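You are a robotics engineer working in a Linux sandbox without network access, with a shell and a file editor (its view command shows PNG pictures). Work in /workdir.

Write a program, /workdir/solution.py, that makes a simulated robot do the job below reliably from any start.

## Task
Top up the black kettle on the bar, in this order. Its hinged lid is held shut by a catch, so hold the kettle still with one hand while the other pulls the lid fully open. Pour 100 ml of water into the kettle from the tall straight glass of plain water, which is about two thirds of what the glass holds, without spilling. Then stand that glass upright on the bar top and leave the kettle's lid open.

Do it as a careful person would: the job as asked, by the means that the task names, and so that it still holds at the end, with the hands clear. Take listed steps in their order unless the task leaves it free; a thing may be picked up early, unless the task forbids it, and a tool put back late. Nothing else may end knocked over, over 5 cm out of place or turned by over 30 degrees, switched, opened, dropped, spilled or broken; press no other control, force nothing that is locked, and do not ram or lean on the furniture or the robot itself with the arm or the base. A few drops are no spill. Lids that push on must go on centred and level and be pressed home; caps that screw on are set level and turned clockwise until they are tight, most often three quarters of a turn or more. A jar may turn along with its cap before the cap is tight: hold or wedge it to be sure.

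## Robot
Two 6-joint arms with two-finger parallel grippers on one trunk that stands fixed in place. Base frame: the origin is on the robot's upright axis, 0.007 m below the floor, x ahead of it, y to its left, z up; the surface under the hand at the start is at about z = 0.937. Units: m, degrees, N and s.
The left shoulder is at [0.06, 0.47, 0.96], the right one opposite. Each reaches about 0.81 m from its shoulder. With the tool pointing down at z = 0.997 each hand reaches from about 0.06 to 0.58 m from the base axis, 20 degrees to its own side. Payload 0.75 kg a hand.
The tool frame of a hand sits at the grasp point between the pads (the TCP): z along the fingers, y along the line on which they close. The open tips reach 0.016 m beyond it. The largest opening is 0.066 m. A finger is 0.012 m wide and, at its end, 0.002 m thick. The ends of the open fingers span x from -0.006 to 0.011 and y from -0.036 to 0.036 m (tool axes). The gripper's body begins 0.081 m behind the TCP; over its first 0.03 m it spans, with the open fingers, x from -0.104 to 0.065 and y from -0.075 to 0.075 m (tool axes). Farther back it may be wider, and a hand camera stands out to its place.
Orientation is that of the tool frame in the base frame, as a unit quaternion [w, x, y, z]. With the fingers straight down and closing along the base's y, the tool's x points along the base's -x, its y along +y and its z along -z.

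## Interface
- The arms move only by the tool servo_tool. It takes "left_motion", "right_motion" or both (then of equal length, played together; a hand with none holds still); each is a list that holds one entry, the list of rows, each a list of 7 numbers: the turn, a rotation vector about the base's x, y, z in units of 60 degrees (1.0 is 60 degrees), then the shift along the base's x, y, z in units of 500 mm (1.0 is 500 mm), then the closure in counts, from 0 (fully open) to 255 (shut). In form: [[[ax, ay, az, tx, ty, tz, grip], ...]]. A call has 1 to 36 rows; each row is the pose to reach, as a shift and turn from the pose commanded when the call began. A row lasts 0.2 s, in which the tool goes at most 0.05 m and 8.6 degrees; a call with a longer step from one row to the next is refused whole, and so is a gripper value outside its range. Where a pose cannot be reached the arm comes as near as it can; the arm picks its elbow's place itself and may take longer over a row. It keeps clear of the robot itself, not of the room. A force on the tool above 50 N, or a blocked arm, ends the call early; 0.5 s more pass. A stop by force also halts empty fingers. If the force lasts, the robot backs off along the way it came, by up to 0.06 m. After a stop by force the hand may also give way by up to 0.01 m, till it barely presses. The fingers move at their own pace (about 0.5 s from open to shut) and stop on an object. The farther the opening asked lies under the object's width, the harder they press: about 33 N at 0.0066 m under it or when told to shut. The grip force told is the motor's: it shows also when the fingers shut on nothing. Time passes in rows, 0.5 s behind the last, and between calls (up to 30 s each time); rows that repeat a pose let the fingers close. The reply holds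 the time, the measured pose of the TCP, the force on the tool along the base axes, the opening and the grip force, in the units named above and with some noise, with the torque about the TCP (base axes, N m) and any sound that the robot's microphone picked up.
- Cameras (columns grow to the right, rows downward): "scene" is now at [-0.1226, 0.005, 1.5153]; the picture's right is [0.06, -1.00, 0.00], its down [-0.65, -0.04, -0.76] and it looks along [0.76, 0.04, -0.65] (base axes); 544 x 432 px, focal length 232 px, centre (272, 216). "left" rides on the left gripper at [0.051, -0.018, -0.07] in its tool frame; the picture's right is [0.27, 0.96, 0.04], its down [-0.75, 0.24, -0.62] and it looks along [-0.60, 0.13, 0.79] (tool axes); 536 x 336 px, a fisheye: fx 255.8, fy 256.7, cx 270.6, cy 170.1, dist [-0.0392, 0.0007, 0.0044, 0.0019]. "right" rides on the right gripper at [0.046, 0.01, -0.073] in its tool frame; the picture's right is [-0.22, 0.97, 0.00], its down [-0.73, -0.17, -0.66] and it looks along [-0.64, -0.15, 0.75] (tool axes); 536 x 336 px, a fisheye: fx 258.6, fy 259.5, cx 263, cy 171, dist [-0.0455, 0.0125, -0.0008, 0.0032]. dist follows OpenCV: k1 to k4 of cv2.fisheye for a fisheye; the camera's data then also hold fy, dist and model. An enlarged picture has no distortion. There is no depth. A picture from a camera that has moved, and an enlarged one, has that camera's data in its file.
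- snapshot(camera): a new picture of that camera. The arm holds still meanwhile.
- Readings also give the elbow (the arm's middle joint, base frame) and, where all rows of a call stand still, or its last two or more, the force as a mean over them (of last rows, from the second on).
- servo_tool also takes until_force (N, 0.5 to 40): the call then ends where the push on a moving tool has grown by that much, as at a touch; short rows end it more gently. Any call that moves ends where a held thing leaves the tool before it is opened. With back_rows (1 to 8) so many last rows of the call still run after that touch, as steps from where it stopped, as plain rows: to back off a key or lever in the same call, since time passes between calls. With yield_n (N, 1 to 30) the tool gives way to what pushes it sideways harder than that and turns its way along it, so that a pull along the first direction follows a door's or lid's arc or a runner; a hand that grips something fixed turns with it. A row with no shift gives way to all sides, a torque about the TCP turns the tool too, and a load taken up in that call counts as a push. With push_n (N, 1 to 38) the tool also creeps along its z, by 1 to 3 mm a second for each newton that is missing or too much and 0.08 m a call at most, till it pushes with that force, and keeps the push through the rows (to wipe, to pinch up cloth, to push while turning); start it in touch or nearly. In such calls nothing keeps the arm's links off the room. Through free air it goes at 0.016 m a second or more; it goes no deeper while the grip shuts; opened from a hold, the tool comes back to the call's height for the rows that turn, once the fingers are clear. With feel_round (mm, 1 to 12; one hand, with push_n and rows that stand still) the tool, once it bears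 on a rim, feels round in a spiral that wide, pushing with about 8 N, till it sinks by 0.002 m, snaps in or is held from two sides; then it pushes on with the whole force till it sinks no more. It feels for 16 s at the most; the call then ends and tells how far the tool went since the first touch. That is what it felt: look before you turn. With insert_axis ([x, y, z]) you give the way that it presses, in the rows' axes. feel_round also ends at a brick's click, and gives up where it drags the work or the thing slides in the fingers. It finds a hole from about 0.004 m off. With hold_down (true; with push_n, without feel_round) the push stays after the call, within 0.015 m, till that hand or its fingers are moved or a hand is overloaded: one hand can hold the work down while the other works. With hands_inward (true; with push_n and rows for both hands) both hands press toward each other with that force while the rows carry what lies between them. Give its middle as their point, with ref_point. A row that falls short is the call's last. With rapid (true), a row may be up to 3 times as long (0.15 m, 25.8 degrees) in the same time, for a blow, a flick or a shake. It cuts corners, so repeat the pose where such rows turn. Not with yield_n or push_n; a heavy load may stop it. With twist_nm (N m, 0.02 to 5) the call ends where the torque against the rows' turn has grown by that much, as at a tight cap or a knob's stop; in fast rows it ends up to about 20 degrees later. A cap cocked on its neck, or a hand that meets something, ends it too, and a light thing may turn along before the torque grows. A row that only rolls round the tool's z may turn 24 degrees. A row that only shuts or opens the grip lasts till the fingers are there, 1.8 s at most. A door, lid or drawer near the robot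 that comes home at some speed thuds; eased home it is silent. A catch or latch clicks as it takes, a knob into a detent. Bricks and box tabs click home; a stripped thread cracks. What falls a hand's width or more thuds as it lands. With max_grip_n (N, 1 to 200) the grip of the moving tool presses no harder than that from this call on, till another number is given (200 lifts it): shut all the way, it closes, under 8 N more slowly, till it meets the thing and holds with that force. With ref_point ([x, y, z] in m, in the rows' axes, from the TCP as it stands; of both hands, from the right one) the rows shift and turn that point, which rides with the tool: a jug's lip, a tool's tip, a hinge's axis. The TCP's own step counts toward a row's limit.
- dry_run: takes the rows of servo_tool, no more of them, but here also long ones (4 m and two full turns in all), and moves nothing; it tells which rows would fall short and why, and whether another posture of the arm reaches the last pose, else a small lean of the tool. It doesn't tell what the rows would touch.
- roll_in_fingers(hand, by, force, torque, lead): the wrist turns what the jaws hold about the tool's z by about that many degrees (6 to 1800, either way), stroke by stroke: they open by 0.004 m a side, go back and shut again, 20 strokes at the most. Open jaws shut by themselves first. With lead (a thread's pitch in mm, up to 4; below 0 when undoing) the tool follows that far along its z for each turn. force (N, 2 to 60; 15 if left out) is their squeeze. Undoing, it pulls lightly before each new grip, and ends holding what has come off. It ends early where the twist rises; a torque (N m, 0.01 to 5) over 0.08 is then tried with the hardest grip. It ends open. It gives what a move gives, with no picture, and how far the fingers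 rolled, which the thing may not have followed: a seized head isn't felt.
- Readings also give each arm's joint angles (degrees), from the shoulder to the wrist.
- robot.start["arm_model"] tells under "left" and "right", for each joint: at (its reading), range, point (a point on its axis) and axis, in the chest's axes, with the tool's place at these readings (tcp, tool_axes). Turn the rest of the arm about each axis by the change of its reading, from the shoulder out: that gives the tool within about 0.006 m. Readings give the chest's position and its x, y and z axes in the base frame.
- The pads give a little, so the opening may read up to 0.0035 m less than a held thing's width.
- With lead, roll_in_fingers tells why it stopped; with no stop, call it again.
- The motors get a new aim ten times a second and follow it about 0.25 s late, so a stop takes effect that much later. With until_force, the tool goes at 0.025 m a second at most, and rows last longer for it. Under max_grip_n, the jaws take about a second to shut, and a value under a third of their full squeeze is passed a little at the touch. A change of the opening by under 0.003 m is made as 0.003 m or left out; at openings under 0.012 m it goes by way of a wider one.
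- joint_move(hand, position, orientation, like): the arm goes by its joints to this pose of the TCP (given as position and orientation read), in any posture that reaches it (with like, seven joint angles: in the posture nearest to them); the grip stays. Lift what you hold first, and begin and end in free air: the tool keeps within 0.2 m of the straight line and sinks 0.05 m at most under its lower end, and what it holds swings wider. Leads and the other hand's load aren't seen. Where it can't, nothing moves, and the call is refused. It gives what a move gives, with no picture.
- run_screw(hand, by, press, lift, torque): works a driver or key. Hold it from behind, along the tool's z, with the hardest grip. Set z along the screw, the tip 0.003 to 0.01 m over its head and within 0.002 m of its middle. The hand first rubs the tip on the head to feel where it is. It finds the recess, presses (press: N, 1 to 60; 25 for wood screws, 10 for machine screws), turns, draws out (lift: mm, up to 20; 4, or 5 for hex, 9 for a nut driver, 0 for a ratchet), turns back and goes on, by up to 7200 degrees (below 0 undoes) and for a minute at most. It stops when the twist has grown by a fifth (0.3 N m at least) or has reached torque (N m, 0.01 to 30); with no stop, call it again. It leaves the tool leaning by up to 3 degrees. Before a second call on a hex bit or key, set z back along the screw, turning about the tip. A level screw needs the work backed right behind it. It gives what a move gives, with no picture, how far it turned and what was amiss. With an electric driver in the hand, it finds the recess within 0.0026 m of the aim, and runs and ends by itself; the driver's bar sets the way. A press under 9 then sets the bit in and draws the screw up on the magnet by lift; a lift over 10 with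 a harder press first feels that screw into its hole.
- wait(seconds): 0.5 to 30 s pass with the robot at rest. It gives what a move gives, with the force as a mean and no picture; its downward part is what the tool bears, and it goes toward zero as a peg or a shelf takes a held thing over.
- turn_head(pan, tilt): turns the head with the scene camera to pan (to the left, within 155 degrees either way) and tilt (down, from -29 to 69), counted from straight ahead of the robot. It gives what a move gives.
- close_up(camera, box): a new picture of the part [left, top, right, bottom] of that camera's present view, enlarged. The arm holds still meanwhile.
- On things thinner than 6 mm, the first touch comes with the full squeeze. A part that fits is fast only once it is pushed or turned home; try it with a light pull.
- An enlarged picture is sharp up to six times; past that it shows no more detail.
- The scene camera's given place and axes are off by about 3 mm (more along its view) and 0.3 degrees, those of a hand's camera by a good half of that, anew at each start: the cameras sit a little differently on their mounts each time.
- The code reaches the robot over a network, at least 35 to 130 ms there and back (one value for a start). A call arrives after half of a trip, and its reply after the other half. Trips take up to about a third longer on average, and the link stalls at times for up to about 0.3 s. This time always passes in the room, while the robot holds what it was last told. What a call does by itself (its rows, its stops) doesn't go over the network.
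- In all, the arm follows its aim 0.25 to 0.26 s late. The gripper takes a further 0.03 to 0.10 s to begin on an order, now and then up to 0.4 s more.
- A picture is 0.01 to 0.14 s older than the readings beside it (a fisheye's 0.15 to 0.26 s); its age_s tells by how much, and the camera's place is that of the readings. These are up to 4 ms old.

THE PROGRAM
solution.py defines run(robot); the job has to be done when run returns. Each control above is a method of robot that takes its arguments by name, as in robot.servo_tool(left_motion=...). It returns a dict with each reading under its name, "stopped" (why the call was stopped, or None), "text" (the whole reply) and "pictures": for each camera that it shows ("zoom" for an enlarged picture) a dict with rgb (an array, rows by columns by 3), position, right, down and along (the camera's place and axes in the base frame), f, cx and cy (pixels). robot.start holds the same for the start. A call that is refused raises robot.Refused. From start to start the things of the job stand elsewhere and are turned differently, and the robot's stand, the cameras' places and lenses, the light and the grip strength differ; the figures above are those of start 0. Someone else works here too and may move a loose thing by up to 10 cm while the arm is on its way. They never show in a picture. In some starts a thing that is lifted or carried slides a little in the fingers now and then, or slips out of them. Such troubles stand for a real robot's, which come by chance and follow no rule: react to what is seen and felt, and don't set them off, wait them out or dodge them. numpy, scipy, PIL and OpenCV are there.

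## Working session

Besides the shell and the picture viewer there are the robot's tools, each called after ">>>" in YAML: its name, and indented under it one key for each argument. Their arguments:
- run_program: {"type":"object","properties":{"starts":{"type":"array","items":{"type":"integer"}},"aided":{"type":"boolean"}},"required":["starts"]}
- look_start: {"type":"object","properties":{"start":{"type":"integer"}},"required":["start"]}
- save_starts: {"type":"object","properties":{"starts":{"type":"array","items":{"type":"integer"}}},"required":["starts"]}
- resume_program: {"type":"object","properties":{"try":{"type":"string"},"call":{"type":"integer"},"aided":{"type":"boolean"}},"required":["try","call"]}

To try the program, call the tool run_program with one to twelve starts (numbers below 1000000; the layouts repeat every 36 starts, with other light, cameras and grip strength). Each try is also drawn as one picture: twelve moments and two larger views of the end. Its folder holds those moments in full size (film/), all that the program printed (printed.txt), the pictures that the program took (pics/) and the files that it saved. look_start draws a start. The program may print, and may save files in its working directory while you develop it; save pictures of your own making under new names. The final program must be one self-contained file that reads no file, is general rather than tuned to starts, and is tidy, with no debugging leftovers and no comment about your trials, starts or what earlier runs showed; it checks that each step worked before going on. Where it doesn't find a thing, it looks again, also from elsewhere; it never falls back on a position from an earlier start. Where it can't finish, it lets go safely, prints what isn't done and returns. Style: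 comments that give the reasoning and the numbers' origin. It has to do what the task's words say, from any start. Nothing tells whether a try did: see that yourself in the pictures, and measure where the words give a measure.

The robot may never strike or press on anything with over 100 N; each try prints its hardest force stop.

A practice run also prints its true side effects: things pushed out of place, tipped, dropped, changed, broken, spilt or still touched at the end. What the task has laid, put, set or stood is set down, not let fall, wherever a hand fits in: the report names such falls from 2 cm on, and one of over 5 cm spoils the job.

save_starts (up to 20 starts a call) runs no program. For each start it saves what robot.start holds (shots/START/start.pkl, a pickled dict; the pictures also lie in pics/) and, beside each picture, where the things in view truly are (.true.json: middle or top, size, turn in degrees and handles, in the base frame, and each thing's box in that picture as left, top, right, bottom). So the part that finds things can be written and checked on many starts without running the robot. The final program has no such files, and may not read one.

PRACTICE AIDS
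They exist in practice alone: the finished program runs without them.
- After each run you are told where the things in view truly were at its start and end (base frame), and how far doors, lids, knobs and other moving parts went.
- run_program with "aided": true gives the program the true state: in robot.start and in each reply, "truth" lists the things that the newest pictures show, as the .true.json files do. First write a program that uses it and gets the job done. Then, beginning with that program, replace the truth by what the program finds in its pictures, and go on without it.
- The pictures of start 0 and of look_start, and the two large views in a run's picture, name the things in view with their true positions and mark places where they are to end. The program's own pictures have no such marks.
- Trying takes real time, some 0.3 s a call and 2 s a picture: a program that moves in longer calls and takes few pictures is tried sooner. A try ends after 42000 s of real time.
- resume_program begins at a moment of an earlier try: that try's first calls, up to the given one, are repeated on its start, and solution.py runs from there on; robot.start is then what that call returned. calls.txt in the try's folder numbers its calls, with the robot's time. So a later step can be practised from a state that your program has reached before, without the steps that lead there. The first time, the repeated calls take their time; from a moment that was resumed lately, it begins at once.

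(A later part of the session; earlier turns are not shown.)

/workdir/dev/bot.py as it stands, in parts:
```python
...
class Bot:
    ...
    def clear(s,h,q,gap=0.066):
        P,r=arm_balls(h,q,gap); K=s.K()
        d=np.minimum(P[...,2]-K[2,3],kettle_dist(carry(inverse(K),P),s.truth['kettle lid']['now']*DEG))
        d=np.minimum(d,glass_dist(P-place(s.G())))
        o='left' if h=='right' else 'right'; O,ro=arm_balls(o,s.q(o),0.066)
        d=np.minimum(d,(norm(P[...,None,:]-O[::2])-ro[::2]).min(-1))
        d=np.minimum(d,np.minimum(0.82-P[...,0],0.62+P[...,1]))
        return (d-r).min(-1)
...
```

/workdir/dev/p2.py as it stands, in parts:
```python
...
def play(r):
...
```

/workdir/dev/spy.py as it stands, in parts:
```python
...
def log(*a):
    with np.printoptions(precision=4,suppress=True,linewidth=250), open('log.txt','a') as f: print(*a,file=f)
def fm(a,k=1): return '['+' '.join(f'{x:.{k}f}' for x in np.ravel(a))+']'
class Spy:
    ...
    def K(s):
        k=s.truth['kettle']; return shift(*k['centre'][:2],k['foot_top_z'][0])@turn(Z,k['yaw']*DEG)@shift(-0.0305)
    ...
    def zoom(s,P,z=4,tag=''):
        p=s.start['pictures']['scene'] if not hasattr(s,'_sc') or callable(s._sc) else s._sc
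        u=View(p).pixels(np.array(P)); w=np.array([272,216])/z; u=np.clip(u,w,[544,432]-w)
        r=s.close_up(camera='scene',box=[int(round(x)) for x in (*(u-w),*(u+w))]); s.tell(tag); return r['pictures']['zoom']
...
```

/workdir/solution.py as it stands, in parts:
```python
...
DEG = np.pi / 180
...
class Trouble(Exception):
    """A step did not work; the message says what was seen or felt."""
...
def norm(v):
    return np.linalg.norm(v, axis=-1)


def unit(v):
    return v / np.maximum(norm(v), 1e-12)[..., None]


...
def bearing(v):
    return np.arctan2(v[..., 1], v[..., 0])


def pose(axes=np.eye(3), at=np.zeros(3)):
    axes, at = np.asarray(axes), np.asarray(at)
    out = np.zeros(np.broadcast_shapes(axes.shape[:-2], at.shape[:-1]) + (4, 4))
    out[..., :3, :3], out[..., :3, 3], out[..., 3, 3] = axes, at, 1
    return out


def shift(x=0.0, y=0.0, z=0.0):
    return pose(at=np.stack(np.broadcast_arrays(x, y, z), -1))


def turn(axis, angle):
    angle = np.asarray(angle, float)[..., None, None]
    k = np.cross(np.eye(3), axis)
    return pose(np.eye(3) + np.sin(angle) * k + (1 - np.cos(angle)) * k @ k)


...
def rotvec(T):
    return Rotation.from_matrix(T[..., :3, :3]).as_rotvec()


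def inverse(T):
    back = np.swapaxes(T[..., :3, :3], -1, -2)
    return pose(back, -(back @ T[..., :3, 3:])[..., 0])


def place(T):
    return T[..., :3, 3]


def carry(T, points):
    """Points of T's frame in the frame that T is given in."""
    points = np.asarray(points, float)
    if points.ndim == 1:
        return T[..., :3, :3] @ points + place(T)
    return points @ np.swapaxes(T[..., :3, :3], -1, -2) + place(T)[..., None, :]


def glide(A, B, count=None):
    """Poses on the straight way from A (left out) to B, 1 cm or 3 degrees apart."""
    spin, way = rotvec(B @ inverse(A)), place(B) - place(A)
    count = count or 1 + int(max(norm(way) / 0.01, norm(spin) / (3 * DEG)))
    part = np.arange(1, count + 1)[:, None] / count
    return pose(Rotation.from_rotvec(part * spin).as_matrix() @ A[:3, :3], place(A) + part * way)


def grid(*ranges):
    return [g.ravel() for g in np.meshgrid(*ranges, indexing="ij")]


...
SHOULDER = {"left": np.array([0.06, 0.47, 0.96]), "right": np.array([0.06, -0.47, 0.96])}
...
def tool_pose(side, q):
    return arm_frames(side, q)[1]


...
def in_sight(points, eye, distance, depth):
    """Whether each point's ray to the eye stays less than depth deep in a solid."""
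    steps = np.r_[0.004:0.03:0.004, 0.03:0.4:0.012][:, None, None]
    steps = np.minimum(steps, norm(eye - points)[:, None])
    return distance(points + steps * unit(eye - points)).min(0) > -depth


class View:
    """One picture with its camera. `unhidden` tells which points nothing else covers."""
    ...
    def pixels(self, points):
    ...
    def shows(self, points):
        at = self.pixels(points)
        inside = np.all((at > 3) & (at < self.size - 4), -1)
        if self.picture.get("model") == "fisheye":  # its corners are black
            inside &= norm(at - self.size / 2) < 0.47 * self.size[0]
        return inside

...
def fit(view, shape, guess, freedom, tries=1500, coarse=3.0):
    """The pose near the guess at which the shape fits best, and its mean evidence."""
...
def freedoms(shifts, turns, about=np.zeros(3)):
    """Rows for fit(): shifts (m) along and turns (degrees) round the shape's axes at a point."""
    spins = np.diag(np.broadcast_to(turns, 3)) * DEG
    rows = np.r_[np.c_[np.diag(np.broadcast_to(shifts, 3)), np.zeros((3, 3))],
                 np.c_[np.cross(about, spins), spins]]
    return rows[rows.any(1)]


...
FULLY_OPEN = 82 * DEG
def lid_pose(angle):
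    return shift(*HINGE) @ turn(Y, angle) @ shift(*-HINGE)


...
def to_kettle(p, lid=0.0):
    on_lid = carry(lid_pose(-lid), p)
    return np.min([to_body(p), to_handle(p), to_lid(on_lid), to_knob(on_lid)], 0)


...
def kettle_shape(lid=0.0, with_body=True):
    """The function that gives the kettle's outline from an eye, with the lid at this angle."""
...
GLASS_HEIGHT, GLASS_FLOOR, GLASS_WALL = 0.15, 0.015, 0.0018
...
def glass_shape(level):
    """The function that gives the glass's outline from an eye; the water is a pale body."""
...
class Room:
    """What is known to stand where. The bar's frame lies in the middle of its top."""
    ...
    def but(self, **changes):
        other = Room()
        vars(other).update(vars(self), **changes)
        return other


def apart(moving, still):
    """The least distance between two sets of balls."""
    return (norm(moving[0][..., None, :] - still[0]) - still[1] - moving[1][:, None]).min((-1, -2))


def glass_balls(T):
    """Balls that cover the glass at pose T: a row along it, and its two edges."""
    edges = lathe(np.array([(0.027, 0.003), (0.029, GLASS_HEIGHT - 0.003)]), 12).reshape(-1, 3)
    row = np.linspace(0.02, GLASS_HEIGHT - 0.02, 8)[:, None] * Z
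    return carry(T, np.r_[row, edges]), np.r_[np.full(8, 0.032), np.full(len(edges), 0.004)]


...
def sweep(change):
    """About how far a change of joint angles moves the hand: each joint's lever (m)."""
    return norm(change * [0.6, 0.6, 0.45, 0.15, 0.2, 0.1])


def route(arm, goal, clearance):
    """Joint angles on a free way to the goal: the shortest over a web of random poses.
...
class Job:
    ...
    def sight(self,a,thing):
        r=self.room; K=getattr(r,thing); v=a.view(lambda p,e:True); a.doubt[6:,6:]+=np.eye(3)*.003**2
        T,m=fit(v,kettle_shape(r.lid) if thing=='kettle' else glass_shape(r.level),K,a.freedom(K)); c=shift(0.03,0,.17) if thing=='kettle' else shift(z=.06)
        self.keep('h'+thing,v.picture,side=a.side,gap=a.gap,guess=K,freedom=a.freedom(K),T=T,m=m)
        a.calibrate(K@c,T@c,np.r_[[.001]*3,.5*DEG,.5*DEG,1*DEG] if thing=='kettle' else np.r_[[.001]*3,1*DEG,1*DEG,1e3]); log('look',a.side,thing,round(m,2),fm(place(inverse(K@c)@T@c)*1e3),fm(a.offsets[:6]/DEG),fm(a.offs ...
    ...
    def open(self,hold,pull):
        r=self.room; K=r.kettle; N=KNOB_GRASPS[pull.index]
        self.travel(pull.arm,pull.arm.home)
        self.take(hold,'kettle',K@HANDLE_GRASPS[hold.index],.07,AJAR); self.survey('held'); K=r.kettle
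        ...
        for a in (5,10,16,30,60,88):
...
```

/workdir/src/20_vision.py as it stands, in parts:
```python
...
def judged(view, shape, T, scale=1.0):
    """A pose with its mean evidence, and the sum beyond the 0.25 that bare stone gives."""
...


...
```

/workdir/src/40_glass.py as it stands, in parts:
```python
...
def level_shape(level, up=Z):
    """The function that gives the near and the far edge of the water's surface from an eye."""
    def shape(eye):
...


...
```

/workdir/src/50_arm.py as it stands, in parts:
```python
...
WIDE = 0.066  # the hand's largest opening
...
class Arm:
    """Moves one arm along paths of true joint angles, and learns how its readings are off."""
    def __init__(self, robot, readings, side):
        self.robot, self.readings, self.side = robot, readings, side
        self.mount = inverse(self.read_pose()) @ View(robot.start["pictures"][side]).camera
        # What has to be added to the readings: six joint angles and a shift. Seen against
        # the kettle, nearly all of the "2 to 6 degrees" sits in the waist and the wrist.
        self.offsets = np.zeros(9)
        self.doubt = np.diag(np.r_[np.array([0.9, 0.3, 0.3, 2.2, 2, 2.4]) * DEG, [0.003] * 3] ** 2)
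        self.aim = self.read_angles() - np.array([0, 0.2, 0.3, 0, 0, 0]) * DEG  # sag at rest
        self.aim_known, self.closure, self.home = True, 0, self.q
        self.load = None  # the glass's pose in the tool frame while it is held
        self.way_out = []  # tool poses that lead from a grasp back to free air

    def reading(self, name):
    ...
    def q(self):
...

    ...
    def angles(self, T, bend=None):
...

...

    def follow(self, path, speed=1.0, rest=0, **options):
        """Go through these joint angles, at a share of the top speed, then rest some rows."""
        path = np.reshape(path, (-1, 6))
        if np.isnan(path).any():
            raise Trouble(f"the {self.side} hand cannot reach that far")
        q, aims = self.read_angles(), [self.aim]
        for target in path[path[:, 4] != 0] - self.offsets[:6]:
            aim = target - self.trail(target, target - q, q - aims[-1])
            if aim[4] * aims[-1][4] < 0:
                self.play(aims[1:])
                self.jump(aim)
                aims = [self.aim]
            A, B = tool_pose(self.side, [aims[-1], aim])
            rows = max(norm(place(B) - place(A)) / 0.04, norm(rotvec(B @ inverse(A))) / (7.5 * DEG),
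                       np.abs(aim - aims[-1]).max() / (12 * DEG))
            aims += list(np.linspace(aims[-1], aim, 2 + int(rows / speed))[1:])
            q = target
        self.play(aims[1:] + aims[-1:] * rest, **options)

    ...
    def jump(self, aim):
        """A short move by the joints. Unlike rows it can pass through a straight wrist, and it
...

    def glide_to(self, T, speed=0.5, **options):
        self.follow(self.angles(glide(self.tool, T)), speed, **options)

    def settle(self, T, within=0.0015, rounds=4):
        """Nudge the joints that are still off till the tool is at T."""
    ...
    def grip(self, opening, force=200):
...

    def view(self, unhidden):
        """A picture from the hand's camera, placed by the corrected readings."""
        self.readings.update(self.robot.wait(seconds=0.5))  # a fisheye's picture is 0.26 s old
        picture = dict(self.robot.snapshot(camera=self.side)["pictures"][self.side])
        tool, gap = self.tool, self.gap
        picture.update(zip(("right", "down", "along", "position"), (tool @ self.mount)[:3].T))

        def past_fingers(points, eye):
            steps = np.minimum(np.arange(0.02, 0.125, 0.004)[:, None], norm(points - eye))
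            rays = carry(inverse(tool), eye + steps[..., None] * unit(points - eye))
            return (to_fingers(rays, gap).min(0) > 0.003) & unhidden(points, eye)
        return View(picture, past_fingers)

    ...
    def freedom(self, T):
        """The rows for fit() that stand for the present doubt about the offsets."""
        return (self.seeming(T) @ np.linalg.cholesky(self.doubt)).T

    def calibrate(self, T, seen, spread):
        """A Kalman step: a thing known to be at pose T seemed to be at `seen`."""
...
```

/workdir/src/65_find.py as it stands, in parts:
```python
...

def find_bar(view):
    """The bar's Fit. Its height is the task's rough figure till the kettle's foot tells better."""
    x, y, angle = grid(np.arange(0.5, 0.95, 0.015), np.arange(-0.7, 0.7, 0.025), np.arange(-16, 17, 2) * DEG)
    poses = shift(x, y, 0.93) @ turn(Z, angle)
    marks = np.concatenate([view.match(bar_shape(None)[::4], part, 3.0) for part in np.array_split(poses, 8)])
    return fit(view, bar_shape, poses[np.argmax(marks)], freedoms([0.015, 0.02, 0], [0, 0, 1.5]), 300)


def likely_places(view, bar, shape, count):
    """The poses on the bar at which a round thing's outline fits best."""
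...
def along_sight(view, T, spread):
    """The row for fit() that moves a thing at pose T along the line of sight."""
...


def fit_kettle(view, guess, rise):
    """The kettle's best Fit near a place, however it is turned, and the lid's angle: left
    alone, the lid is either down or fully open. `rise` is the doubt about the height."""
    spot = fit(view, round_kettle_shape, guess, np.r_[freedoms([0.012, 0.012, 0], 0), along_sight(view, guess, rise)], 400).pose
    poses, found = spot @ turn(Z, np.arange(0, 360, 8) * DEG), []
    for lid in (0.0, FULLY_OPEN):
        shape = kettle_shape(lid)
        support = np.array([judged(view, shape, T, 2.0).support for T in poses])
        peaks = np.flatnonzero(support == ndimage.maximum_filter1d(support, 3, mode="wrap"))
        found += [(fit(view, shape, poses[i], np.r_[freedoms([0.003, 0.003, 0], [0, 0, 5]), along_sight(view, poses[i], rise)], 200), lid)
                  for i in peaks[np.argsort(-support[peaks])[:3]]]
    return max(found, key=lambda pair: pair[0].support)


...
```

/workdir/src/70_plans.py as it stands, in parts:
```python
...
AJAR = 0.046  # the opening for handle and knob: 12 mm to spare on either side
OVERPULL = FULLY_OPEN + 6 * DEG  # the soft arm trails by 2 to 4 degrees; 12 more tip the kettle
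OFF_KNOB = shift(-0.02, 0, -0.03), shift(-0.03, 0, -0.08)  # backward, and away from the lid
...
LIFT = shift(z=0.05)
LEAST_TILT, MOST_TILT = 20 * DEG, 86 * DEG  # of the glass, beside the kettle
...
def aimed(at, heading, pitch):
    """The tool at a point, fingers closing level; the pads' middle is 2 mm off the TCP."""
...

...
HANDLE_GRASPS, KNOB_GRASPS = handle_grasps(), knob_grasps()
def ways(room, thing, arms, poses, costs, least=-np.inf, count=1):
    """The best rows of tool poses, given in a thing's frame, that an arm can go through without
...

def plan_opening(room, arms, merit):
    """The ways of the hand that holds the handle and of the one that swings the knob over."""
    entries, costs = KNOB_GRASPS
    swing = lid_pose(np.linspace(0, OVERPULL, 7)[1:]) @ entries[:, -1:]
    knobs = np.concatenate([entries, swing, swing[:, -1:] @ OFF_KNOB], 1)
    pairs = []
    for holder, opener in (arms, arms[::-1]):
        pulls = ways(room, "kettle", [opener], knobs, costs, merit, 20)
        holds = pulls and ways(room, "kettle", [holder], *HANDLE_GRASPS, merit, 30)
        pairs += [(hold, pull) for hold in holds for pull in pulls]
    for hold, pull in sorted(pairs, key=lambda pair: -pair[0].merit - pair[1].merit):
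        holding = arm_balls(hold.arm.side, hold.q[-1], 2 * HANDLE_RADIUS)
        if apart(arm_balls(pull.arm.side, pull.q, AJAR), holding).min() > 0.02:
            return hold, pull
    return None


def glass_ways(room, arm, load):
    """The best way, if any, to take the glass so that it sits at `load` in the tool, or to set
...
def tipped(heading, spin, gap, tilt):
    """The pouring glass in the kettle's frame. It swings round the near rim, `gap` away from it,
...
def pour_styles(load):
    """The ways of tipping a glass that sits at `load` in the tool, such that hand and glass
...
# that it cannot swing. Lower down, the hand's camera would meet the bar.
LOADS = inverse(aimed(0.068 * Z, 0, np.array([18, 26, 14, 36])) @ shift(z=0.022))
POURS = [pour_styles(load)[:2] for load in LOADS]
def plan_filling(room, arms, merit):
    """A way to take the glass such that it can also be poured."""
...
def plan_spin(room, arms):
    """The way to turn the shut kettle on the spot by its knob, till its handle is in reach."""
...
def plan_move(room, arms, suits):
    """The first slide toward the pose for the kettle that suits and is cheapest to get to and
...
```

```bash
cd /workdir
cat > src/80_eyes.py <<'E'
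# ---------------------------------------------------------------- keeping an eye on the room
GOOD_MARK = 0.48  # right fits get 0.55 to 0.85, outlines on the wrong thing stay under 0.45


def box(low, high):
    return np.stack(grid(*zip(low, high)), -1)


EXTENT = {"kettle": box((-0.05, -0.15, -0.01), (0.05, 0.15, 0.3)),
          "glass": box((-0.04, -0.07, -0.01), (0.04, 0.07, 0.16))}


class Eyes:
    """Takes pictures and brings the room, the arms' offsets and the load up to date."""

    def __init__(self, robot, room, arms):
        self.robot, self.room, self.arms = robot, room, arms
        self.scene = View(robot.start["pictures"]["scene"])

    def turn_head(self, pan):
        self.robot.turn_head(pan=pan, tilt=38)
        self.scene = View(self.robot.snapshot(camera="scene")["pictures"]["scene"])

    def cover(self, thing, looking=None):
        """The function that tells which points of a thing neither an arm nor the kettle hides."""
        balls = (arm.balls(arm.q) for arm in self.arms if arm is not looking)
        centres, radii = (np.concatenate(part) for part in zip(*balls))
        kettle, lid = self.room.kettle, self.room.lid

        def unhidden(points, eye):
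            rays = unit(points - eye)
            along = np.clip(rays @ (centres - eye).T, 0, norm(points - eye)[:, None])
            free = np.all(norm(eye + along[..., None] * rays[:, None] - centres) > radii, 1)
            if thing == "kettle" or kettle is None:
                return free
            return free & in_sight(points, eye, lambda p: to_kettle(carry(inverse(kettle), p), lid), -0.002)
        return unhidden

    def enlarge(self, thing, points):
        """The View of the least part of the scene that holds these points."""
        at, size = self.scene.pixels(points), self.scene.size
        half = size / 2 * np.clip((np.ptp(at, axis=0) / size).max(), 1 / 6, 0.7)
        middle = np.clip((at.min(0) + at.max(0)) / 2, half, size - half)
        reply = self.robot.close_up(camera="scene", box=np.r_[middle - half, middle + half].round().tolist())
        return View(reply["pictures"]["zoom"], self.cover(thing))

    def close_up(self, thing, T):
        return self.enlarge(thing, place(T) + EXTENT[thing])

    def shape(self, thing):
        return kettle_shape(self.room.lid) if thing == "kettle" else glass_shape(self.room.level)

    def share_shown(self, view, thing, T):
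        """The share of a thing's outline that lies in the picture and is not hidden."""
        points = carry(T, self.shape(thing)(carry(inverse(T), view.eye))[:, :3])
        return np.mean(view.shows(points) & self.cover(thing)(points, view.eye))

    def find_bar(self):
        for pan in (None, 0, -25, 25):
            if pan is not None:
                self.turn_head(pan)
            found = fit_bar(self.scene)
            if found.mark > GOOD_MARK:
                self.room.bar = found.pose
                return
        raise Trouble("the bar is not to be seen")

    def recognise(self, view, thing, guess):
        """Whether the thing shows near the guess; if so, the room takes it in."""
        room = self.room
        if thing == "glass":
            found, level = fit_glass(view, guess)
            if found.mark > GOOD_MARK:
                room.glass, room.level = pose(at=place(found.pose)), level
        else:  # its size in the picture also tells the height of the bar, the first time
            found, lid = fit_kettle(view, guess, 0.012 if room.kettle is None else 0.0005)
            if found.mark > GOOD_MARK:
                room.kettle, room.lid, room.bar[2, 3] = found.pose, lid, found.pose[2, 3]
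        return found.mark > GOOD_MARK

    def shows_at(self, thing, guess):
        return (self.share_shown(self.scene, thing, guess) > 0.6
                and self.recognise(self.close_up(thing, guess), thing, guess))

    def guesses(self, view, thing):
        shape = round_kettle_shape if thing == "kettle" else self.shape(thing)
        fits = [fit(view, shape, guess, freedoms([0.006, 0.006, 0.003], 0), 100)
                for guess in likely_places(view, self.room.bar, shape, 8)]
        return [found.pose for found in sorted(fits, key=lambda found: -found.support)[:2] if found.mark > 0.3]

    def search(self, thing):
        """Go over the bar in three enlarged parts; returns whether the thing was found."""
        for middle in (-0.05, 0.3, -0.35) if thing == "kettle" else (0.2, -0.1, -0.35):
            part = box((-0.34, middle - 0.28, 0), (0.1, middle + 0.28, 0.2))
            view = self.enlarge(thing, carry(self.room.bar, part))
            if any(self.shows_at(thing, guess) for guess in self.guesses(view, thing)):
                return True
        return False

    def search_from(self, arm, thing):
        """Look for the thing with a hand's camera; returns whether it was found."""
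        if thing == "glass":
            self.aim_at(arm, "kettle")
        view = arm.view(self.cover(thing, arm))
        return any(self.shows_at(thing, guess) or self.recognise(view, thing, guess)
                   for guess in self.guesses(view, thing))

    def check_kettle(self):
        """Make sure that the kettle stands as it did, as far as the hands let it be seen."""
        room = self.room
        if self.share_shown(self.scene, "kettle", room.kettle) > 0.35:
            found = fit(self.close_up("kettle", room.kettle), self.shape("kettle"), room.kettle,
                        freedoms([0.004, 0.004, 0], [0, 0, 3]))
            if found.mark < GOOD_MARK or norm(place(found.pose) - place(room.kettle)) > 0.015:
                raise Trouble("the kettle does not stand as it did")
            room.kettle = found.pose

    def aim_at(self, arm, thing):
        """Correct an arm's readings by how its camera sees a thing; returns whether it did.

        The kettle is the landmark. The glass shows its place better from close by than from
        the head, so there most of a sideways miss is put down to the glass.
        """
        view, T = arm.view(self.cover(thing, arm)), getattr(self.room, thing)
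        loose = 0.008 if thing == "glass" else 0.001
        freedom = np.r_[arm.freedom(T), freedoms([loose, loose, 0], 0)]
        found = max((fit(view, self.shape(thing), T, width * freedom) for width in (0.8, 1.6)),
                    key=lambda found: found.support)
        if found.mark < GOOD_MARK + 0.04:
            return False
        in_tool, middle = inverse(arm.tool) @ found.pose, shift(z=0.06) if thing == "glass" else shift(0.03, 0, 0.17)
        turns = np.array([1, 1, 1e5] if thing == "glass" else [0.5, 0.5, 1]) * DEG
        arm.calibrate(T @ middle, found.pose @ middle, np.r_[loose, loose, 0.001, turns])
        if thing == "glass":
            self.room.glass = shift(*(place(arm.tool @ in_tool @ middle) - place(T))[:2]) @ T
        return True

    def gauge(self, arm):
        """See whether the held glass has slid in the fingers; returns its water level."""
        view, T = arm.view(), arm.tool @ arm.load
        freedom = freedoms([0.003, 0.0015, 0.004], [0.7, 2, 0], GRIP_HEIGHT * Z)
        found = max((fit(view, held_glass_shape, T, width * freedom) for width in (1, 3)),
                    key=lambda found: found.support)
        if found.mark < GOOD_MARK:
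            raise Trouble("the glass does not sit in the hand as it should")
        ends = np.outer([0, GLASS_HEIGHT], Z)
        if norm(carry(found.pose, ends) - carry(T, ends)).max() > 0.003:  # more than the fit's noise
            arm.load = inverse(arm.tool) @ found.pose
        return read_level(view, found.pose)


E
cat > src/90_job.py <<'E'
# ---------------------------------------------------------------- the job
WANTED, NEAR_ENOUGH = 100, 6  # ml
ML_PER_M = 2700  # the glass's inner section, of radius 29.3 mm
DRY_TILT = 55 * DEG  # nothing runs out yet
BACK = (shift(z=-0.1),)


def tilt_for(level):
    """The tilt that leaves this level in the glass: 76 degrees for 50 mm, and 3.4 mm a degree."""
    return (76 + (0.0504 - level) / 0.0034) * DEG


class Job:
    """Looks at the bar, does the next step that is due, clears the hands, and looks again. So
    each step is checked by the next look, and what went wrong is due once more."""

    def __init__(self, robot):
        self.robot, self.room, readings = robot, Room(), dict(robot.start)
        self.arms = [Arm(robot, readings, side) for side in SHOULDER]
        self.eyes = Eyes(robot, self.room, self.arms)
        self.engaged = []  # for each hand at a thing: its arm, its opening and its steps back
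        self.levels = []  # of the water, as read in the hand
        self.kettle_handled = False  # since it was last surveyed

    @property
    def poured(self):
        return ML_PER_M * (self.levels[0] - self.levels[-1]) if self.levels else 0.0

    def work(self):
        troubles = 0
        for _ in range(30):
            try:
                if self.room.bar is None:
                    self.eyes.find_bar()
                self.clear_hands()
                self.survey()
                if troubles >= 8 or not self.advance():
                    break
            except (Trouble, self.robot.Refused) as trouble:
                print(f"Trouble: {trouble}")
                troubles += 1
                if troubles > 10:
                    break
        self.report()

    def advance(self):
        """Do the next step; returns False where none is left."""
        room, arms = self.room, self.arms
        if room.lid < FULLY_OPEN:
            plan = plan_opening(room, arms, 0.45)
            if plan:
                self.open_lid(*plan)
            elif ways(room, "kettle", arms, *HANDLE_GRASPS):
                self.lead(plan_move(room, arms, lambda there: plan_opening(there, arms, 0.7)), BACK)
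            else:
                self.lead(plan_spin(room, arms), OFF_KNOB)
        elif self.poured < WANTED - NEAR_ENOUGH:
            way = plan_filling(room, arms, 0.35)
            if way:
                self.fill(way)
            else:
                self.lead(plan_move(room, arms, lambda there: plan_filling(there, arms, 0.65)), BACK)
        else:
            astray = room.astray(room.kettle)
            way = astray > 0.55 and plan_move(
                room, arms, lambda there: room.astray(there.kettle) < min(0.85, astray - 0.15))
            if not way:
                return False
            self.lead(way, BACK)
        return True

    def report(self):
        room = self.room
        undone = [text for text, done in (
            ("the lid is not open", room.lid == FULLY_OPEN),
            (f"{self.poured:.0f} ml are poured, not {WANTED}", abs(self.poured - WANTED) < 15),
            ("the glass is not seen to stand on the bar", room.glass is not None and not room.carried),
            ("the kettle is not in its place", room.kettle is not None and room.astray(room.kettle) < 1),
        ) if not done]
        print(f"Not done: {'; '.join(undone)}." if undone else f"Done: about {self.poured:.0f} ml poured.")

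    def survey(self):
        room, before = self.room, self.room.kettle
        self.locate("kettle")
        if before is None:
            room.kettle_home = room.kettle
        elif not self.kettle_handled and norm(place(room.kettle) - place(before)) > 0.015:
            room.kettle_home = room.kettle @ inverse(before) @ room.kettle_home  # someone moved it
        self.kettle_handled = False
        self.locate("glass")

    def locate(self, thing):
        """Look where the thing was, then all over the bar, then from either side with the hands."""
        room, eyes, last = self.room, self.eyes, getattr(self.room, thing)
        if last is not None and (eyes.share_shown(eyes.scene, thing, last) <= 0.6 and thing == "glass"
                                 or eyes.shows_at(thing, last)):
            return
        if thing == "glass":
            room.glass = None
        if eyes.search(thing):
            return
        for arm in self.arms:
            self.travel(arm, arm.angles(lookout(room, arm)))
            found = eyes.search_from(arm, thing)
            self.travel(arm, arm.rest)
            if found:
                return
        raise Trouble(f"the {thing} is not to be seen")

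    def travel(self, arm, goal):
        """Go to these joint angles past all things, with a held glass no more than 35 degrees over."""
        other, = (other for other in self.arms if other is not arm)
        still = other.balls(other.q)

        def clearance(q):
            balls = arm.balls(q)
            spare = np.minimum(self.room.clearance(balls), apart(balls, still))
            if arm.load is None:
                return spare
            return np.where((tool_pose(arm.side, q) @ arm.load)[:, 2, 2] > np.cos(35 * DEG), spare, -1)

        if not arm.aim_known:
            arm.jump(arm.aim)
        arm.follow(route(arm, goal, clearance), 1.0 if arm.load is None else 0.5)

    def take(self, way, thing, steps_back):
        """Come in with two looks on the way, and shut the fingers on the thing."""
        arm, (opening, width) = way.arm, (WIDE, GLASS_GAP) if thing == "glass" else (AJAR, 0.019)

        def aimed_poses():
            if not self.eyes.aim_at(arm, thing):
                if thing == "glass":
                    self.room.glass = None
                raise Trouble(f"the {arm.side} hand does not see the {thing} where it was")
            return getattr(self.room, thing) @ way.poses

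        self.travel(arm, way.q[0])
        self.eyes.check_kettle()
        arm.glide_to(aimed_poses()[1])
        self.engaged.append((arm, opening, steps_back))
        _, near, _, grasp = aimed_poses()[:4]
        self.kettle_handled |= thing == "kettle"
        arm.grip(opening)
        arm.settle(near @ shift(z=0.01))
        arm.glide_to(grasp, 0.3)
        arm.settle(grasp)
        arm.grip(0)
        if abs(arm.gap - width) > 0.008:
            raise Trouble(f"the {arm.side} fingers shut to {1000 * arm.gap:.0f} mm at the {thing}")

    def clear_hands(self):
        """Set down what is carried, let go, the hand that came last first, and draw back."""
        while self.engaged:
            arm, opening, steps_back = self.engaged[-1]
            if arm.load is not None:
                self.set_down(arm)
            self.engaged.pop()
            arm.grip(opening)
            for T in arm.tool @ steps_back:
                arm.glide_to(T, 0.3)
        for arm in self.arms:
            if arm.closure:
                arm.grip(WIDE)
            if sweep(arm.q - arm.rest) > 0.04:
                self.travel(arm, arm.rest)

    def lead(self, way, steps_back):
        """Slide the kettle over the bar along a way."""
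        if not way:
            raise Trouble("there is no way to bring the kettle within the hands' reach")
        self.take(way, "kettle", steps_back)
        tools = self.room.kettle @ way.poses[3:-2]
        way.arm.glide_through(tools, 0.3)
        way.arm.settle(tools[-1])

    def open_lid(self, hold, pull):
        self.take(hold, "kettle", BACK)
        self.take(pull, "kettle", OFF_KNOB)
        pull.arm.glide_through(self.room.kettle @ lid_pose(np.linspace(0, OVERPULL, 40)) @ pull.poses[3], 0.3)

    def fill(self, way):
        room, arm = self.room, way.arm
        self.take(way, "glass", BACK)
        heading = turn(Z, bearing(way.poses[3][:3, 2]))
        arm.load, room.glass, room.carried = inverse(way.poses[3]) @ heading, room.glass @ heading, True
        arm.glide_to(LIFT @ arm.tool, 0.3)
        self.eyes.gauge(arm)
        poses, costs, styles = pour_styles(arm.load)
        for pour in ways(room, "kettle", [arm], poses, costs):
            self.travel(arm, pour.q[0])
            return self.pour(arm, styles[pour.index])
        raise Trouble("the glass cannot be tipped over the kettle as it sits in the hand")

    def pour(self, arm, style):
        """Pour about half, read the level, and pour the rest at the tilt that this has taught."""
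        def tip(start, end, step):
            tilts = np.linspace(start, end, 2 + int(abs(end - start) / step))
            tools = self.room.kettle @ tipped(*style, tilts) @ inverse(arm.load)
            arm.follow(arm.angles(tools), 0.5)
            arm.settle(tools[-1], 0.004)

        self.levels.append(self.eyes.gauge(arm))
        extra = 0.0
        for aim in (55, WANTED, WANTED, WANTED):
            if self.poured < aim - NEAR_ENOUGH:
                self.eyes.check_kettle()
                tilt = min(tilt_for(self.levels[0] - aim / ML_PER_M) + extra, MOST_TILT)
                tip(LEAST_TILT, DRY_TILT, 3 * DEG)
                self.eyes.gauge(arm)
                tip(DRY_TILT, tilt, 1 * DEG)
                arm.wait(4)  # till the stream has dried up
                tip(tilt, LEAST_TILT, 3 * DEG)
                arm.wait(1.5)  # till the water is still
                self.levels.append(self.eyes.gauge(arm))
                self.room.level, extra = self.levels[-1], tilt - tilt_for(self.levels[-1])

    def set_down(self, arm):
        """Stand the glass where it stood, or else as near to that as there is room."""
        room = self.room
        if arm.gap > GLASS_GAP / 2:
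            x, y = grid(*[np.arange(-4, 5) * 0.03] * 2)
            spots = (room.but(glass=spot) for spot in room.glass @ shift(x, y)[np.argsort(np.hypot(x, y))])
            for there in spots:
                found = glass_ways(there, arm, arm.load)
                if found and room.clearance(glass_balls(LIFT @ there.glass)) > 0.012:
                    break
            else:
                raise Trouble("there is no room to stand the glass")
            self.travel(arm, found[0].q[-1])
            self.eyes.gauge(arm)
            room.glass = there.glass @ turn(Z, bearing(found[0].poses[3][:3, 2]))
            tool = room.glass @ inverse(arm.load)
            arm.glide_to(shift(z=0.012) @ tool, 0.2)
            arm.settle(shift(z=0.01) @ tool)
            arm.glide_to(shift(z=-0.005) @ tool, 0.08, rest=2)  # the soft arm takes up the excess
        arm.load, room.carried = None, False


def run(robot):
    Job(robot).work()
E
python - <<'E'
p='/workdir/src/50_arm.py'; s=open(p).read()
s=s.replace("self.aim_known, self.closure, self.home = True, 0, self.q\n","self.aim_known, self.closure = True, 0\n        self.rest = self.angles(shift(-0.08) @ self.tool)  # out of the scene camera's way\n")
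s=s.replace("        self.way_out = []  # tool poses that lead from a grasp back to free air\n","")
s=s.replace('''    def glide_to(self, T, speed=0.5, **options):
        self.follow(self.angles(glide(self.tool, T)), speed, **options)
''','''    def glide_through(self, poses, speed, rest=0):
        path = np.concatenate([glide(A, B) for A, B in zip(poses, poses[1:])])
        self.follow(self.angles(path), speed, rest)

    def glide_to(self, T, speed=0.5, rest=0):
        self.glide_through([self.tool, T], speed, rest)

    def wait(self, seconds):
        self.readings.update(self.robot.wait(seconds=seconds))
''')
s=s.replace("def follow(self, path, speed=1.0, rest=0, **options):","def follow(self, path, speed, rest=0):").replace("self.play(aims[1:] + aims[-1:] * rest, **options)","self.play(aims[1:] + aims[-1:] * rest)")
s=s.replace("def view(self, unhidden):","def view(self, unhidden=lambda points, eye: True):").replace("self.readings.update(self.robot.wait(seconds=0.5))  #","self.wait(0.5)  #")
s=s.replace('''        """The rows for fit() that stand for the present doubt about the offsets."""
''','''        """The rows for fit() that stand for the doubt about the offsets, which drift with posture."""
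        self.doubt += np.diag(np.r_[np.array([0.1, 0.1, 0.1, 0.3, 0.3, 0.3]) * DEG, [0.0025] * 3] ** 2)
''')
open(p,'w').write(s)
p='/workdir/src/65_find.py'; s=open(p).read()
s=s.replace("def find_bar","def fit_bar")
a=s.index('def fit_kettle')
s=s[:a]+'''def fit_kettle(view, guess, depth):
    """The kettle's best Fit near a place, however it is turned, and the lid's angle: left
    alone, the lid is either down or fully open. `depth` is the doubt along the line of sight."""
    def near(shape, T, aside, angle, tries):
        freedom = np.r_[freedoms([aside, aside, 0], [0, 0, angle]), along_sight(view, T, depth)]
        return fit(view, shape, T, freedom, tries)

    poses, found = near(round_kettle_shape, guess, 0.015, 0, 600).pose @ turn(Z, np.arange(0, 360, 8) * DEG), []
    for lid in (0.0, FULLY_OPEN):
        support = np.array([judged(view, kettle_shape(lid), T, 2.0).support for T in poses])
        peaks = np.flatnonzero(support == ndimage.maximum_filter1d(support, 3, mode="wrap"))
        found += [(near(kettle_shape(lid), poses[i], 0.003, 5, 200), lid)
                  for i in peaks[np.argsort(-support[peaks])[:3]]]
    best, lid = max(found, key=lambda pair: pair[0].support)
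    return near(kettle_shape(lid), best.pose, 0.003, 3, 1200), lid


def read_level(view, T):
    """The water's height on the axis of a glass at pose T."""
    levels = np.arange(GLASS_FLOOR + 0.005, 0.1, 0.0003)
    return max(levels, key=lambda level: judged(view, level_shape(level, T[2, :3]), T, 1.4).support)


def fit_glass(view, guess):
    """The standing glass's best Fit near a place, and its water level."""
    freedom = freedoms([0.008, 0.008, 0.001], 0)
    spot = fit(view, glass_shape(None), guess, freedom, 400).pose
    level = read_level(view, spot)
    return fit(view, glass_shape(level), spot, freedom / 3, 200), level


'''
open(p,'w').write(s)
p='/workdir/src/70_plans.py'; s=open(p).read()
s=s.replace('''def plan_opening(''','''def lookout(room, arm):
    """A tool pose high over the bar's side, from which the hand's camera sees behind the kettle."""
    way = (carry(room.bar, [-0.1, 0.05, 0]) - SHOULDER[arm.side]) * [1, 1, 0]
    at = SHOULDER[arm.side] + unit(way) * np.clip(norm(way) - 0.33, 0.25, 0.42)
    return aimed([*at[:2], room.bar[2, 3] + 0.25], bearing(way) / DEG, 62)


def plan_opening(''')
s=s.replace("LOADS = inverse(aimed(0.068 * Z,","GRIP_HEIGHT = 0.068\nLOADS = inverse(aimed(GRIP_HEIGHT * Z,")
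open(p,'w').write(s)
E
cat > dev/trace.py <<'E'
import time as _t, traceback as _tb
PICS=[]; S=None; J=None; OUT=[]
def _wrap(owner,name,after=None,before=None):
    f=owner[name] if isinstance(owner,dict) else getattr(owner,name)
    def g(*a,**k):
        if before: before(*a,**k)
        r=f(*a,**k)
        if after: after(r,*a,**k)
        return r
    owner.__setitem__(name,g) if isinstance(owner,dict) else setattr(owner,name,g)
_last=[]
_wrap(globals(),'fit',lambda r,v,sh,g,fr,*a:_last.append((r,v,g,fr)))
def _d(D): return fm(np.r_[place(D)*1e3,bearing(D[:3,0])/DEG],0)
def _err(thing):
    r=J.room
    if thing=='kettle' and 'kettle' in S.truth and r.kettle is not None: return fm(np.r_[(place(r.kettle)-place(S.K()))*1e3,bearing((inverse(S.K())@r.kettle)[:3,0])/DEG],0)+f" lid {r.lid/DEG:.0f}/{S.truth['kettle lid']['now']} tilt {S.truth['kettle']['tilt']}"
    if thing=='glass' and r.glass is not None: return (fm((place(r.glass)-place(S.G()))*1e3,0) if 'tall glass' in S.truth else '')+f' level {r.level*1e3:.1f}'
    return _d(r.kettle)+f' lid {r.lid/DEG:.0f}' if thing=='kettle' and r.kettle is not None else ''
def _keep(tag,n,text,**k):
    if not _last: return log(tag,'no look')
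    f,v,g,fr=max(_last[-n:],key=lambda x:x[0].support); r=J.room; pic=dict(v.picture); pic['rgb']=cv2.imencode('.png',pic['rgb'])[1]
    log(f'P{len(PICS)}',tag,[round(x[0].mark,2) for x in _last[-n:]],round(f.support),text)
    PICS.append(dict(tag=tag,pic=pic,fit=tuple(f),guess=g,freedom=fr,room=dict(vars(r)),truth=dict(S.truth),tools=[a.tool for a in J.arms],gaps=[a.gap for a in J.arms],balls=[a.balls(a.q) for a in J.arms],**k)); _last.clear()
_wrap(Eyes,'recognise',lambda r,e,v,th,g:_keep('rec '+th,1,f'{r} '+_err(th)))
_wrap(Eyes,'guesses',lambda r,e,v,th:_keep('guess '+th,8,''),lambda *a:_last.clear())
_wrap(Eyes,'aim_at',lambda r,e,a,th:_keep('aim '+th,2,f'{r} {a.side} {fm(a.offsets[:6]/DEG)} {fm(a.offsets[6:]*1e3)} '+(_err(th) if th=='glass' else ''),side=a.side))
def _guard(name,fn):
    f=getattr(Eyes,name)
    def g(*a):
        _last.clear(); r=None
        try: r=f(*a); return r
        finally: fn(r,*a)
    setattr(Eyes,name,g)
_guard('check_kettle',lambda r,e:_keep('check',1,_err('kettle')))
def _g(r,e,a):
    f,v,g,fr=max(_last[-2:],key=lambda x:x[0].support); D=inverse(g)@f.pose; G=a.tool@a.load; t=S.truth.get('tall glass',{})
    _keep('gauge',2,f"level {(r or 0)*1e3:.1f} slip {fm((carry(D,GRIP_HEIGHT*Z)-GRIP_HEIGHT*Z)*1e3)} {fm(rotvec(D)/DEG)} tilt {np.arccos(min(1,G[2,2]))/DEG:.1f}/{t.get('tilt')} "+(fm((carry(G,.075*Z)-t['centre'])*1e3,0) if t else ''),side=a.side,level=r)
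_guard('gauge',_g)
def desc(G): return f"({bearing(G[:3,2])/DEG%360:.0f},{-np.arcsin(G[2,2])/DEG:.0f},z{G[2,3]:.2f})"
_goal=[]
def _lead(j,w,b):
    if w: D=w.poses[-3]@inverse(w.poses[3]); _goal[:]=[j.room.kettle@D]; log('LEAD',w.arm.side,desc(w.poses[3]),round(w.merit,2),_d(D)); OUT.append(f'{w.arm.side[0]}{bearing(D[:3,0])/DEG:.0f}')
_wrap(Job,'lead',None,_lead)
def _sv(r,j):
    if _goal: log('SLID err',_d(inverse(_goal.pop())@j.room.kettle))
_wrap(Job,'survey',_sv)
_wrap(Job,'open_lid',None,lambda j,h,p:(OUT.append('O'),log('OPEN',h.arm.side,desc(h.poses[3]),round(h.merit,2),desc(p.poses[3]),round(p.merit,2))))
_lv=[]
_wrap(Job,'fill',None,lambda j,w:(OUT.append('P'+w.arm.side[0]),_lv.append(j.room.level),log('FILL',w.arm.side,desc(w.poses[3]),round(w.merit,2))))
_wrap(Job,'pour',None,lambda j,a,st:log('POUR',fm(st[:2]/DEG,0),st[2]))
def _w(r,a,sec):
    if sec>=3:
        G=a.tool@a.load
        if S.truth: S.zoom(carry(G,.12*Z),4)
        log('TIPPED',round(np.arccos(G[2,2])/DEG,1),'lip',fm(carry(inverse(J.room.kettle)@G,.15*Z)*1e3,0))
_wrap(Arm,'wait',_w)
_print=print
def print(*a): log(*a); _print(*a)
def run(robot):
    global S,J
    S=Spy(robot); J=Job(S)
    try: J.work()
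    except Exception: print(_tb.format_exc()[-700:])
    finally:
        print(*OUT,fm(np.array(J.levels)*1e3),'scene',fm(np.array(_lv[:1]+[J.room.level])*1e3)); _pk.dump(PICS,open('pics.pkl','wb'))
E
cat > mk.sh <<'E'
#!/bin/sh
cd /workdir
if [ "$1" = final ]; then cat src/*.py > solution.py; else cat src/*.py dev/spy.py dev/trace.py > solution.py; fi
python -c "exec(open('solution.py').read())" && wc -l solution.py
E
chmod +x mk.sh; ./mk.sh; df -h /workdir | tail -1
```

```text
1643 solution.py
/dev/vda        252G  2.0G   80G   3% /
```

>>> run_program:
  starts: [10,24]
  aided: true

```text
start 10: the program crashed; ended at 3 s after 1 calls; force stops 0; side effects: none; picture: runs/015_start10/film.png
truly, at the start (base frame, m): kettle middle [0.472, -0.123, 1.022], turned -70.0 degrees; kettle lid middle [0.463, -0.096, 1.123], turned to -0.0 degrees (shut 0.0, open 82.0); tall glass middle [0.635, 0.288, 0.999], turned -131.0 degrees; bar top top [0.645, 0.024, 0.924], turned -86.0 degrees; kettle switch middle [0.39, -0.178, 0.946], turned to -0.0 degrees (shut 0.0, open 14.0)
truly, at the end (base frame, m): kettle middle [0.472, -0.123, 1.022], turned -70.0 degrees; kettle lid middle [0.463, -0.096, 1.123], turned to -0.0 degrees (shut 0.0, open 82.0); tall glass middle [0.635, 0.288, 0.999], turned -131.0 degrees; bar top top [0.645, 0.024, 0.924], turned -86.0 degrees; kettle switch middle [0.39, -0.178, 0.946], turned to -0.0 degrees (shut 0.0, open 14.0)
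truly, parts that move: kettle lid turns from 0 (shut) to 82 (open) degrees: -0 at the start, -0 to -0 on the way, -0 at the end; kettle switch turns from 0 (shut) to 14 (open) degrees: -0 at the start, -0 to -0 on the way, -0 at the end
attr(s.r,name)(**kw); s.note(name,kw,r); return r
                                       ~~~~~~^^^^^^^^^^^
  File "solution.py", line 1561, in note
    log(f"  #{s.n} {h[0]} t{r['time']}",fm(r[h+'_position'],3),'F',fm(r[h+'_contact_force'],0),'gap',r[h+'_finger_gap'],r[h+'_finger_force'],r['stopped'] or '',x or '')
    ~~~^^^^^^^^^^^^^^^^^^^^^^^^^^^^^^^^^^^^^^^^^^^^^^^^^^^^^^^^^^^^^^^^^^^^^^^^^^^^^^^^^^^^^^^^^^^^^^^^^^^^^^^^^^^^^^^^^^^^^^^^^^^^^^^^^^^^^^^^^^^^^^^^^^^^^^^^^^^^^^^^^
  File "solution.py", line 1549, in log
    with np.printoptions(precision=4,suppress=True,linewidth=250), open('log.txt','a') as f: print(*a,file=f)
                                                                                             ~~~~~^^^^^^^^^^^
TypeError: print() got an unexpected keyword argument 'file'

During handling of the above exception, another exception occurred:

Traceback (most recent call last):
  File "solution.py", line 1641, in run
    except Exception: print(_tb.format_exc()[-700:])
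                      ~~~~~^^^^^^^^^^^^^^^^^^^^^^^^^
  File "solution.py", line 1636, in print
    def print(*a): log(*a); _print(*a)
                   ~~~^^^^
  File "solution.py", line 1549, in log
    with np.printoptions(precision=4,suppress=True,linewidth=250), open('log.txt','a') as f: print(*a,file=f)
                                                                                             ~~~~~^^^^^^^^^^^
TypeError: print() got an unexpected keyword argument 'file'

During handling of the above exception, another exception occurred:

Traceback (most recent call last):
  File "solution.py", line 1643, in run
    print(*OUT,fm(np.array(J.levels)*1e3),'scene',fm(np.array(_lv[:1]+[J.room.level])*1e3)); _pk.dump(PICS,open('pics.pkl','wb'))
    ~~~~~^^^^^^^^^^^^^^^^^^^^^^^^^^^^^^^^^^^^^^^^^^^^^^^^^^^^^^^^^^^^^^^^^^^^^^^^^^^^^^^^^^
  File "solution.py", line 1636, in print
    def print(*a): log(*a); _print(*a)
                   ~~~^^^^
  File "solution.py", line 1549, in log
    with np.printoptions(precision=4,suppress=True,linewidth=250), open('log.txt','a') as f: print(*a,file=f)
                                                                                             ~~~~~^^^^^^^^^^^
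TypeError: print() got an unexpected keyword argument 'file'

start 24: the program crashed; ended at 3 s after 1 calls; force stops 0; side effects: none; picture: runs/015_start24/film.png
truly, at the start (base frame, m): kettle middle [0.436, -0.07, 1.033], turned 174.0 degrees; kettle lid middle [0.464, -0.073, 1.134], turned to -0.0 degrees (shut 0.0, open 82.0); tall glass middle [0.59, -0.056, 1.01], turned 146.0 degrees; right bar cupboard drawer middle [0.531, -0.4, 0.782], slid to 0.0 (shut 0.0, open 0.455)
truly, at the end (base frame, m): kettle middle [0.436, -0.07, 1.033], turned 174.0 degrees; kettle lid middle [0.464, -0.073, 1.134], turned to -0.0 degrees (shut 0.0, open 82.0); tall glass middle [0.59, -0.056, 1.01], turned 146.0 degrees; right bar cupboard drawer middle [0.531, -0.4, 0.782], slid to 0.0 (shut 0.0, open 0.455)
truly, parts that move: kettle lid turns from 0 (shut) to 82 (open) degrees: -0 at the start, -0 to -0 on the way, -0 at the end; right bar cupboard drawer slides from 0 (shut) to 455 (open) mm: 0 at the start, 0 to 0 on the way, 0 at the end
attr(s.r,name)(**kw); s.note(name,kw,r); return r
                                       ~~~~~~^^^^^^^^^^^
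  File "solution.py", line 1561, in note
    log(f"  #{s.n} {h[0]} t{r['time']}",fm(r[h+'_position'],3),'F',fm(r[h+'_contact_force'],0),'gap',r[h+'_finger_gap'],r[h+'_finger_force'],r['stopped'] or '',x or '')
    ~~~^^^^^^^^^^^^^^^^^^^^^^^^^^^^^^^^^^^^^^^^^^^^^^^^^^^^^^^^^^^^^^^^^^^^^^^^^^^^^^^^^^^^^^^^^^^^^^^^^^^^^^^^^^^^^^^^^^^^^^^^^^^^^^^^^^^^^^^^^^^^^^^^^^^^^^^^^^^^^^^^^
  File "solution.py", line 1549, in log
    with np.printoptions(precision=4,suppress=True,linewidth=250), open('log.txt','a') as f: print(*a,file=f)
                                                                                             ~~~~~^^^^^^^^^^^
TypeError: print() got an unexpected keyword argument 'file'

During handling of the above exception, another exception occurred:

Traceback (most recent call last):
  File "solution.py", line 1641, in run
    except Exception: print(_tb.format_exc()[-700:])
                      ~~~~~^^^^^^^^^^^^^^^^^^^^^^^^^
  File "solution.py", line 1636, in print
    def print(*a): log(*a); _print(*a)
                   ~~~^^^^
  File "solution.py", line 1549, in log
    with np.printoptions(precision=4,suppress=True,linewidth=250), open('log.txt','a') as f: print(*a,file=f)
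                                                                                             ~~~~~^^^^^^^^^^^
TypeError: print() got an unexpected keyword argument 'file'

During handling of the above exception, another exception occurred:

Traceback (most recent call last):
  File "solution.py", line 1643, in run
    print(*OUT,fm(np.array(J.levels)*1e3),'scene',fm(np.array(_lv[:1]+[J.room.level])*1e3)); _pk.dump(PICS,open('pics.pkl','wb'))
    ~~~~~^^^^^^^^^^^^^^^^^^^^^^^^^^^^^^^^^^^^^^^^^^^^^^^^^^^^^^^^^^^^^^^^^^^^^^^^^^^^^^^^^^
  File "solution.py", line 1636, in print
    def print(*a): log(*a); _print(*a)
                   ~~~^^^^
  File "solution.py", line 1549, in log
    with np.printoptions(precision=4,suppress=True,linewidth=250), open('log.txt','a') as f: print(*a,file=f)
                                                                                             ~~~~~^^^^^^^^^^^
TypeError: print() got an unexpected keyword argument 'file'
```

```bash
cd /workdir && sed -i 's/as f: print(\*a,file=f)/as f: _print(*a,file=f)/; 1a _print=print' dev/spy.py && sed -i "s/^_print=print$//; s/print(_tb.format_exc()\[-700:\])/print([l[:150] for l in _tb.format_exc().splitlines() if '^^' not in l][-7:])/" dev/trace.py && ./mk.sh && wc -l src/*
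```

```text
1644 solution.py
  177 src/10_geometry.py
  217 src/20_vision.py
  100 src/30_kettle.py
   62 src/40_glass.py
  184 src/50_arm.py
  115 src/60_room.py
   73 src/65_find.py
  227 src/70_plans.py
  151 src/80_eyes.py
  240 src/90_job.py
 1546 total
```

>>> run_program:
  starts: [10,24]
  aided: true

```text
start 10: the program ran to its end; ended at 6 s after 3 calls; force stops 0; side effects: none; picture: runs/016_start10/film.png
truly, at the start (base frame, m): kettle middle [0.472, -0.123, 1.022], turned -70.0 degrees; kettle lid middle [0.463, -0.096, 1.123], turned to -0.0 degrees (shut 0.0, open 82.0); tall glass middle [0.635, 0.288, 0.999], turned -131.0 degrees; bar top top [0.645, 0.024, 0.924], turned -86.0 degrees; kettle switch middle [0.39, -0.178, 0.946], turned to -0.0 degrees (shut 0.0, open 14.0)
truly, at the end (base frame, m): kettle middle [0.472, -0.123, 1.022], turned -70.0 degrees; kettle lid middle [0.463, -0.096, 1.123], turned to -0.0 degrees (shut 0.0, open 82.0); tall glass middle [0.635, 0.288, 0.999], turned -131.0 degrees; bar top top [0.645, 0.024, 0.924], turned -86.0 degrees; kettle switch middle [0.39, -0.178, 0.946], turned to -0.0 degrees (shut 0.0, open 14.0)
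truly, parts that move: kettle lid turns from 0 (shut) to 82 (open) degrees: -0 at the start, -0 to -0 on the way, -0 at the end; kettle switch turns from 0 (shut) to 14 (open) degrees: -0 at the start, -0 to -0 on the way, -0 at the end
['  File "solution.py", line 1242, in guesses', '    fits = [fit(view, shape, guess, freedoms([0.006, 0.006, 0.003], 0), 100)', '  File "solution.py", line 1586, in g', '    r=f(*a,**k)', '  File "solution.py", line 383, in fit', '    return max((polish(view, shape, guess, freedom, state) for state in (0.0, *best[[0, 3, 9]])),', 'IndexError: index 9 is out of bounds for axis 0 with size 5']
[] scene [71.5]

start 24: the program ran to its end; ended at 6 s after 3 calls; force stops 0; side effects: none; picture: runs/016_start24/film.png
truly, at the start (base frame, m): kettle middle [0.436, -0.07, 1.033], turned 174.0 degrees; kettle lid middle [0.464, -0.073, 1.134], turned to -0.0 degrees (shut 0.0, open 82.0); tall glass middle [0.59, -0.056, 1.01], turned 146.0 degrees; right bar cupboard drawer middle [0.531, -0.4, 0.782], slid to 0.0 (shut 0.0, open 0.455)
truly, at the end (base frame, m): kettle middle [0.436, -0.07, 1.033], turned 174.0 degrees; kettle lid middle [0.464, -0.073, 1.134], turned to -0.0 degrees (shut 0.0, open 82.0); tall glass middle [0.59, -0.056, 1.01], turned 146.0 degrees
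truly, parts that move: kettle lid turns from 0 (shut) to 82 (open) degrees: -0 at the start, -0 to -0 on the way, -0 at the end; right bar cupboard drawer slides from 0 (shut) to 455 (open) mm: 0 at the start, 0 to 0 on the way, 0 at the end
['  File "solution.py", line 1242, in guesses', '    fits = [fit(view, shape, guess, freedoms([0.006, 0.006, 0.003], 0), 100)', '  File "solution.py", line 1586, in g', '    r=f(*a,**k)', '  File "solution.py", line 383, in fit', '    return max((polish(view, shape, guess, freedom, state) for state in (0.0, *best[[0, 3, 9]])),', 'IndexError: index 9 is out of bounds for axis 0 with size 5']
[] scene [71.5]
```

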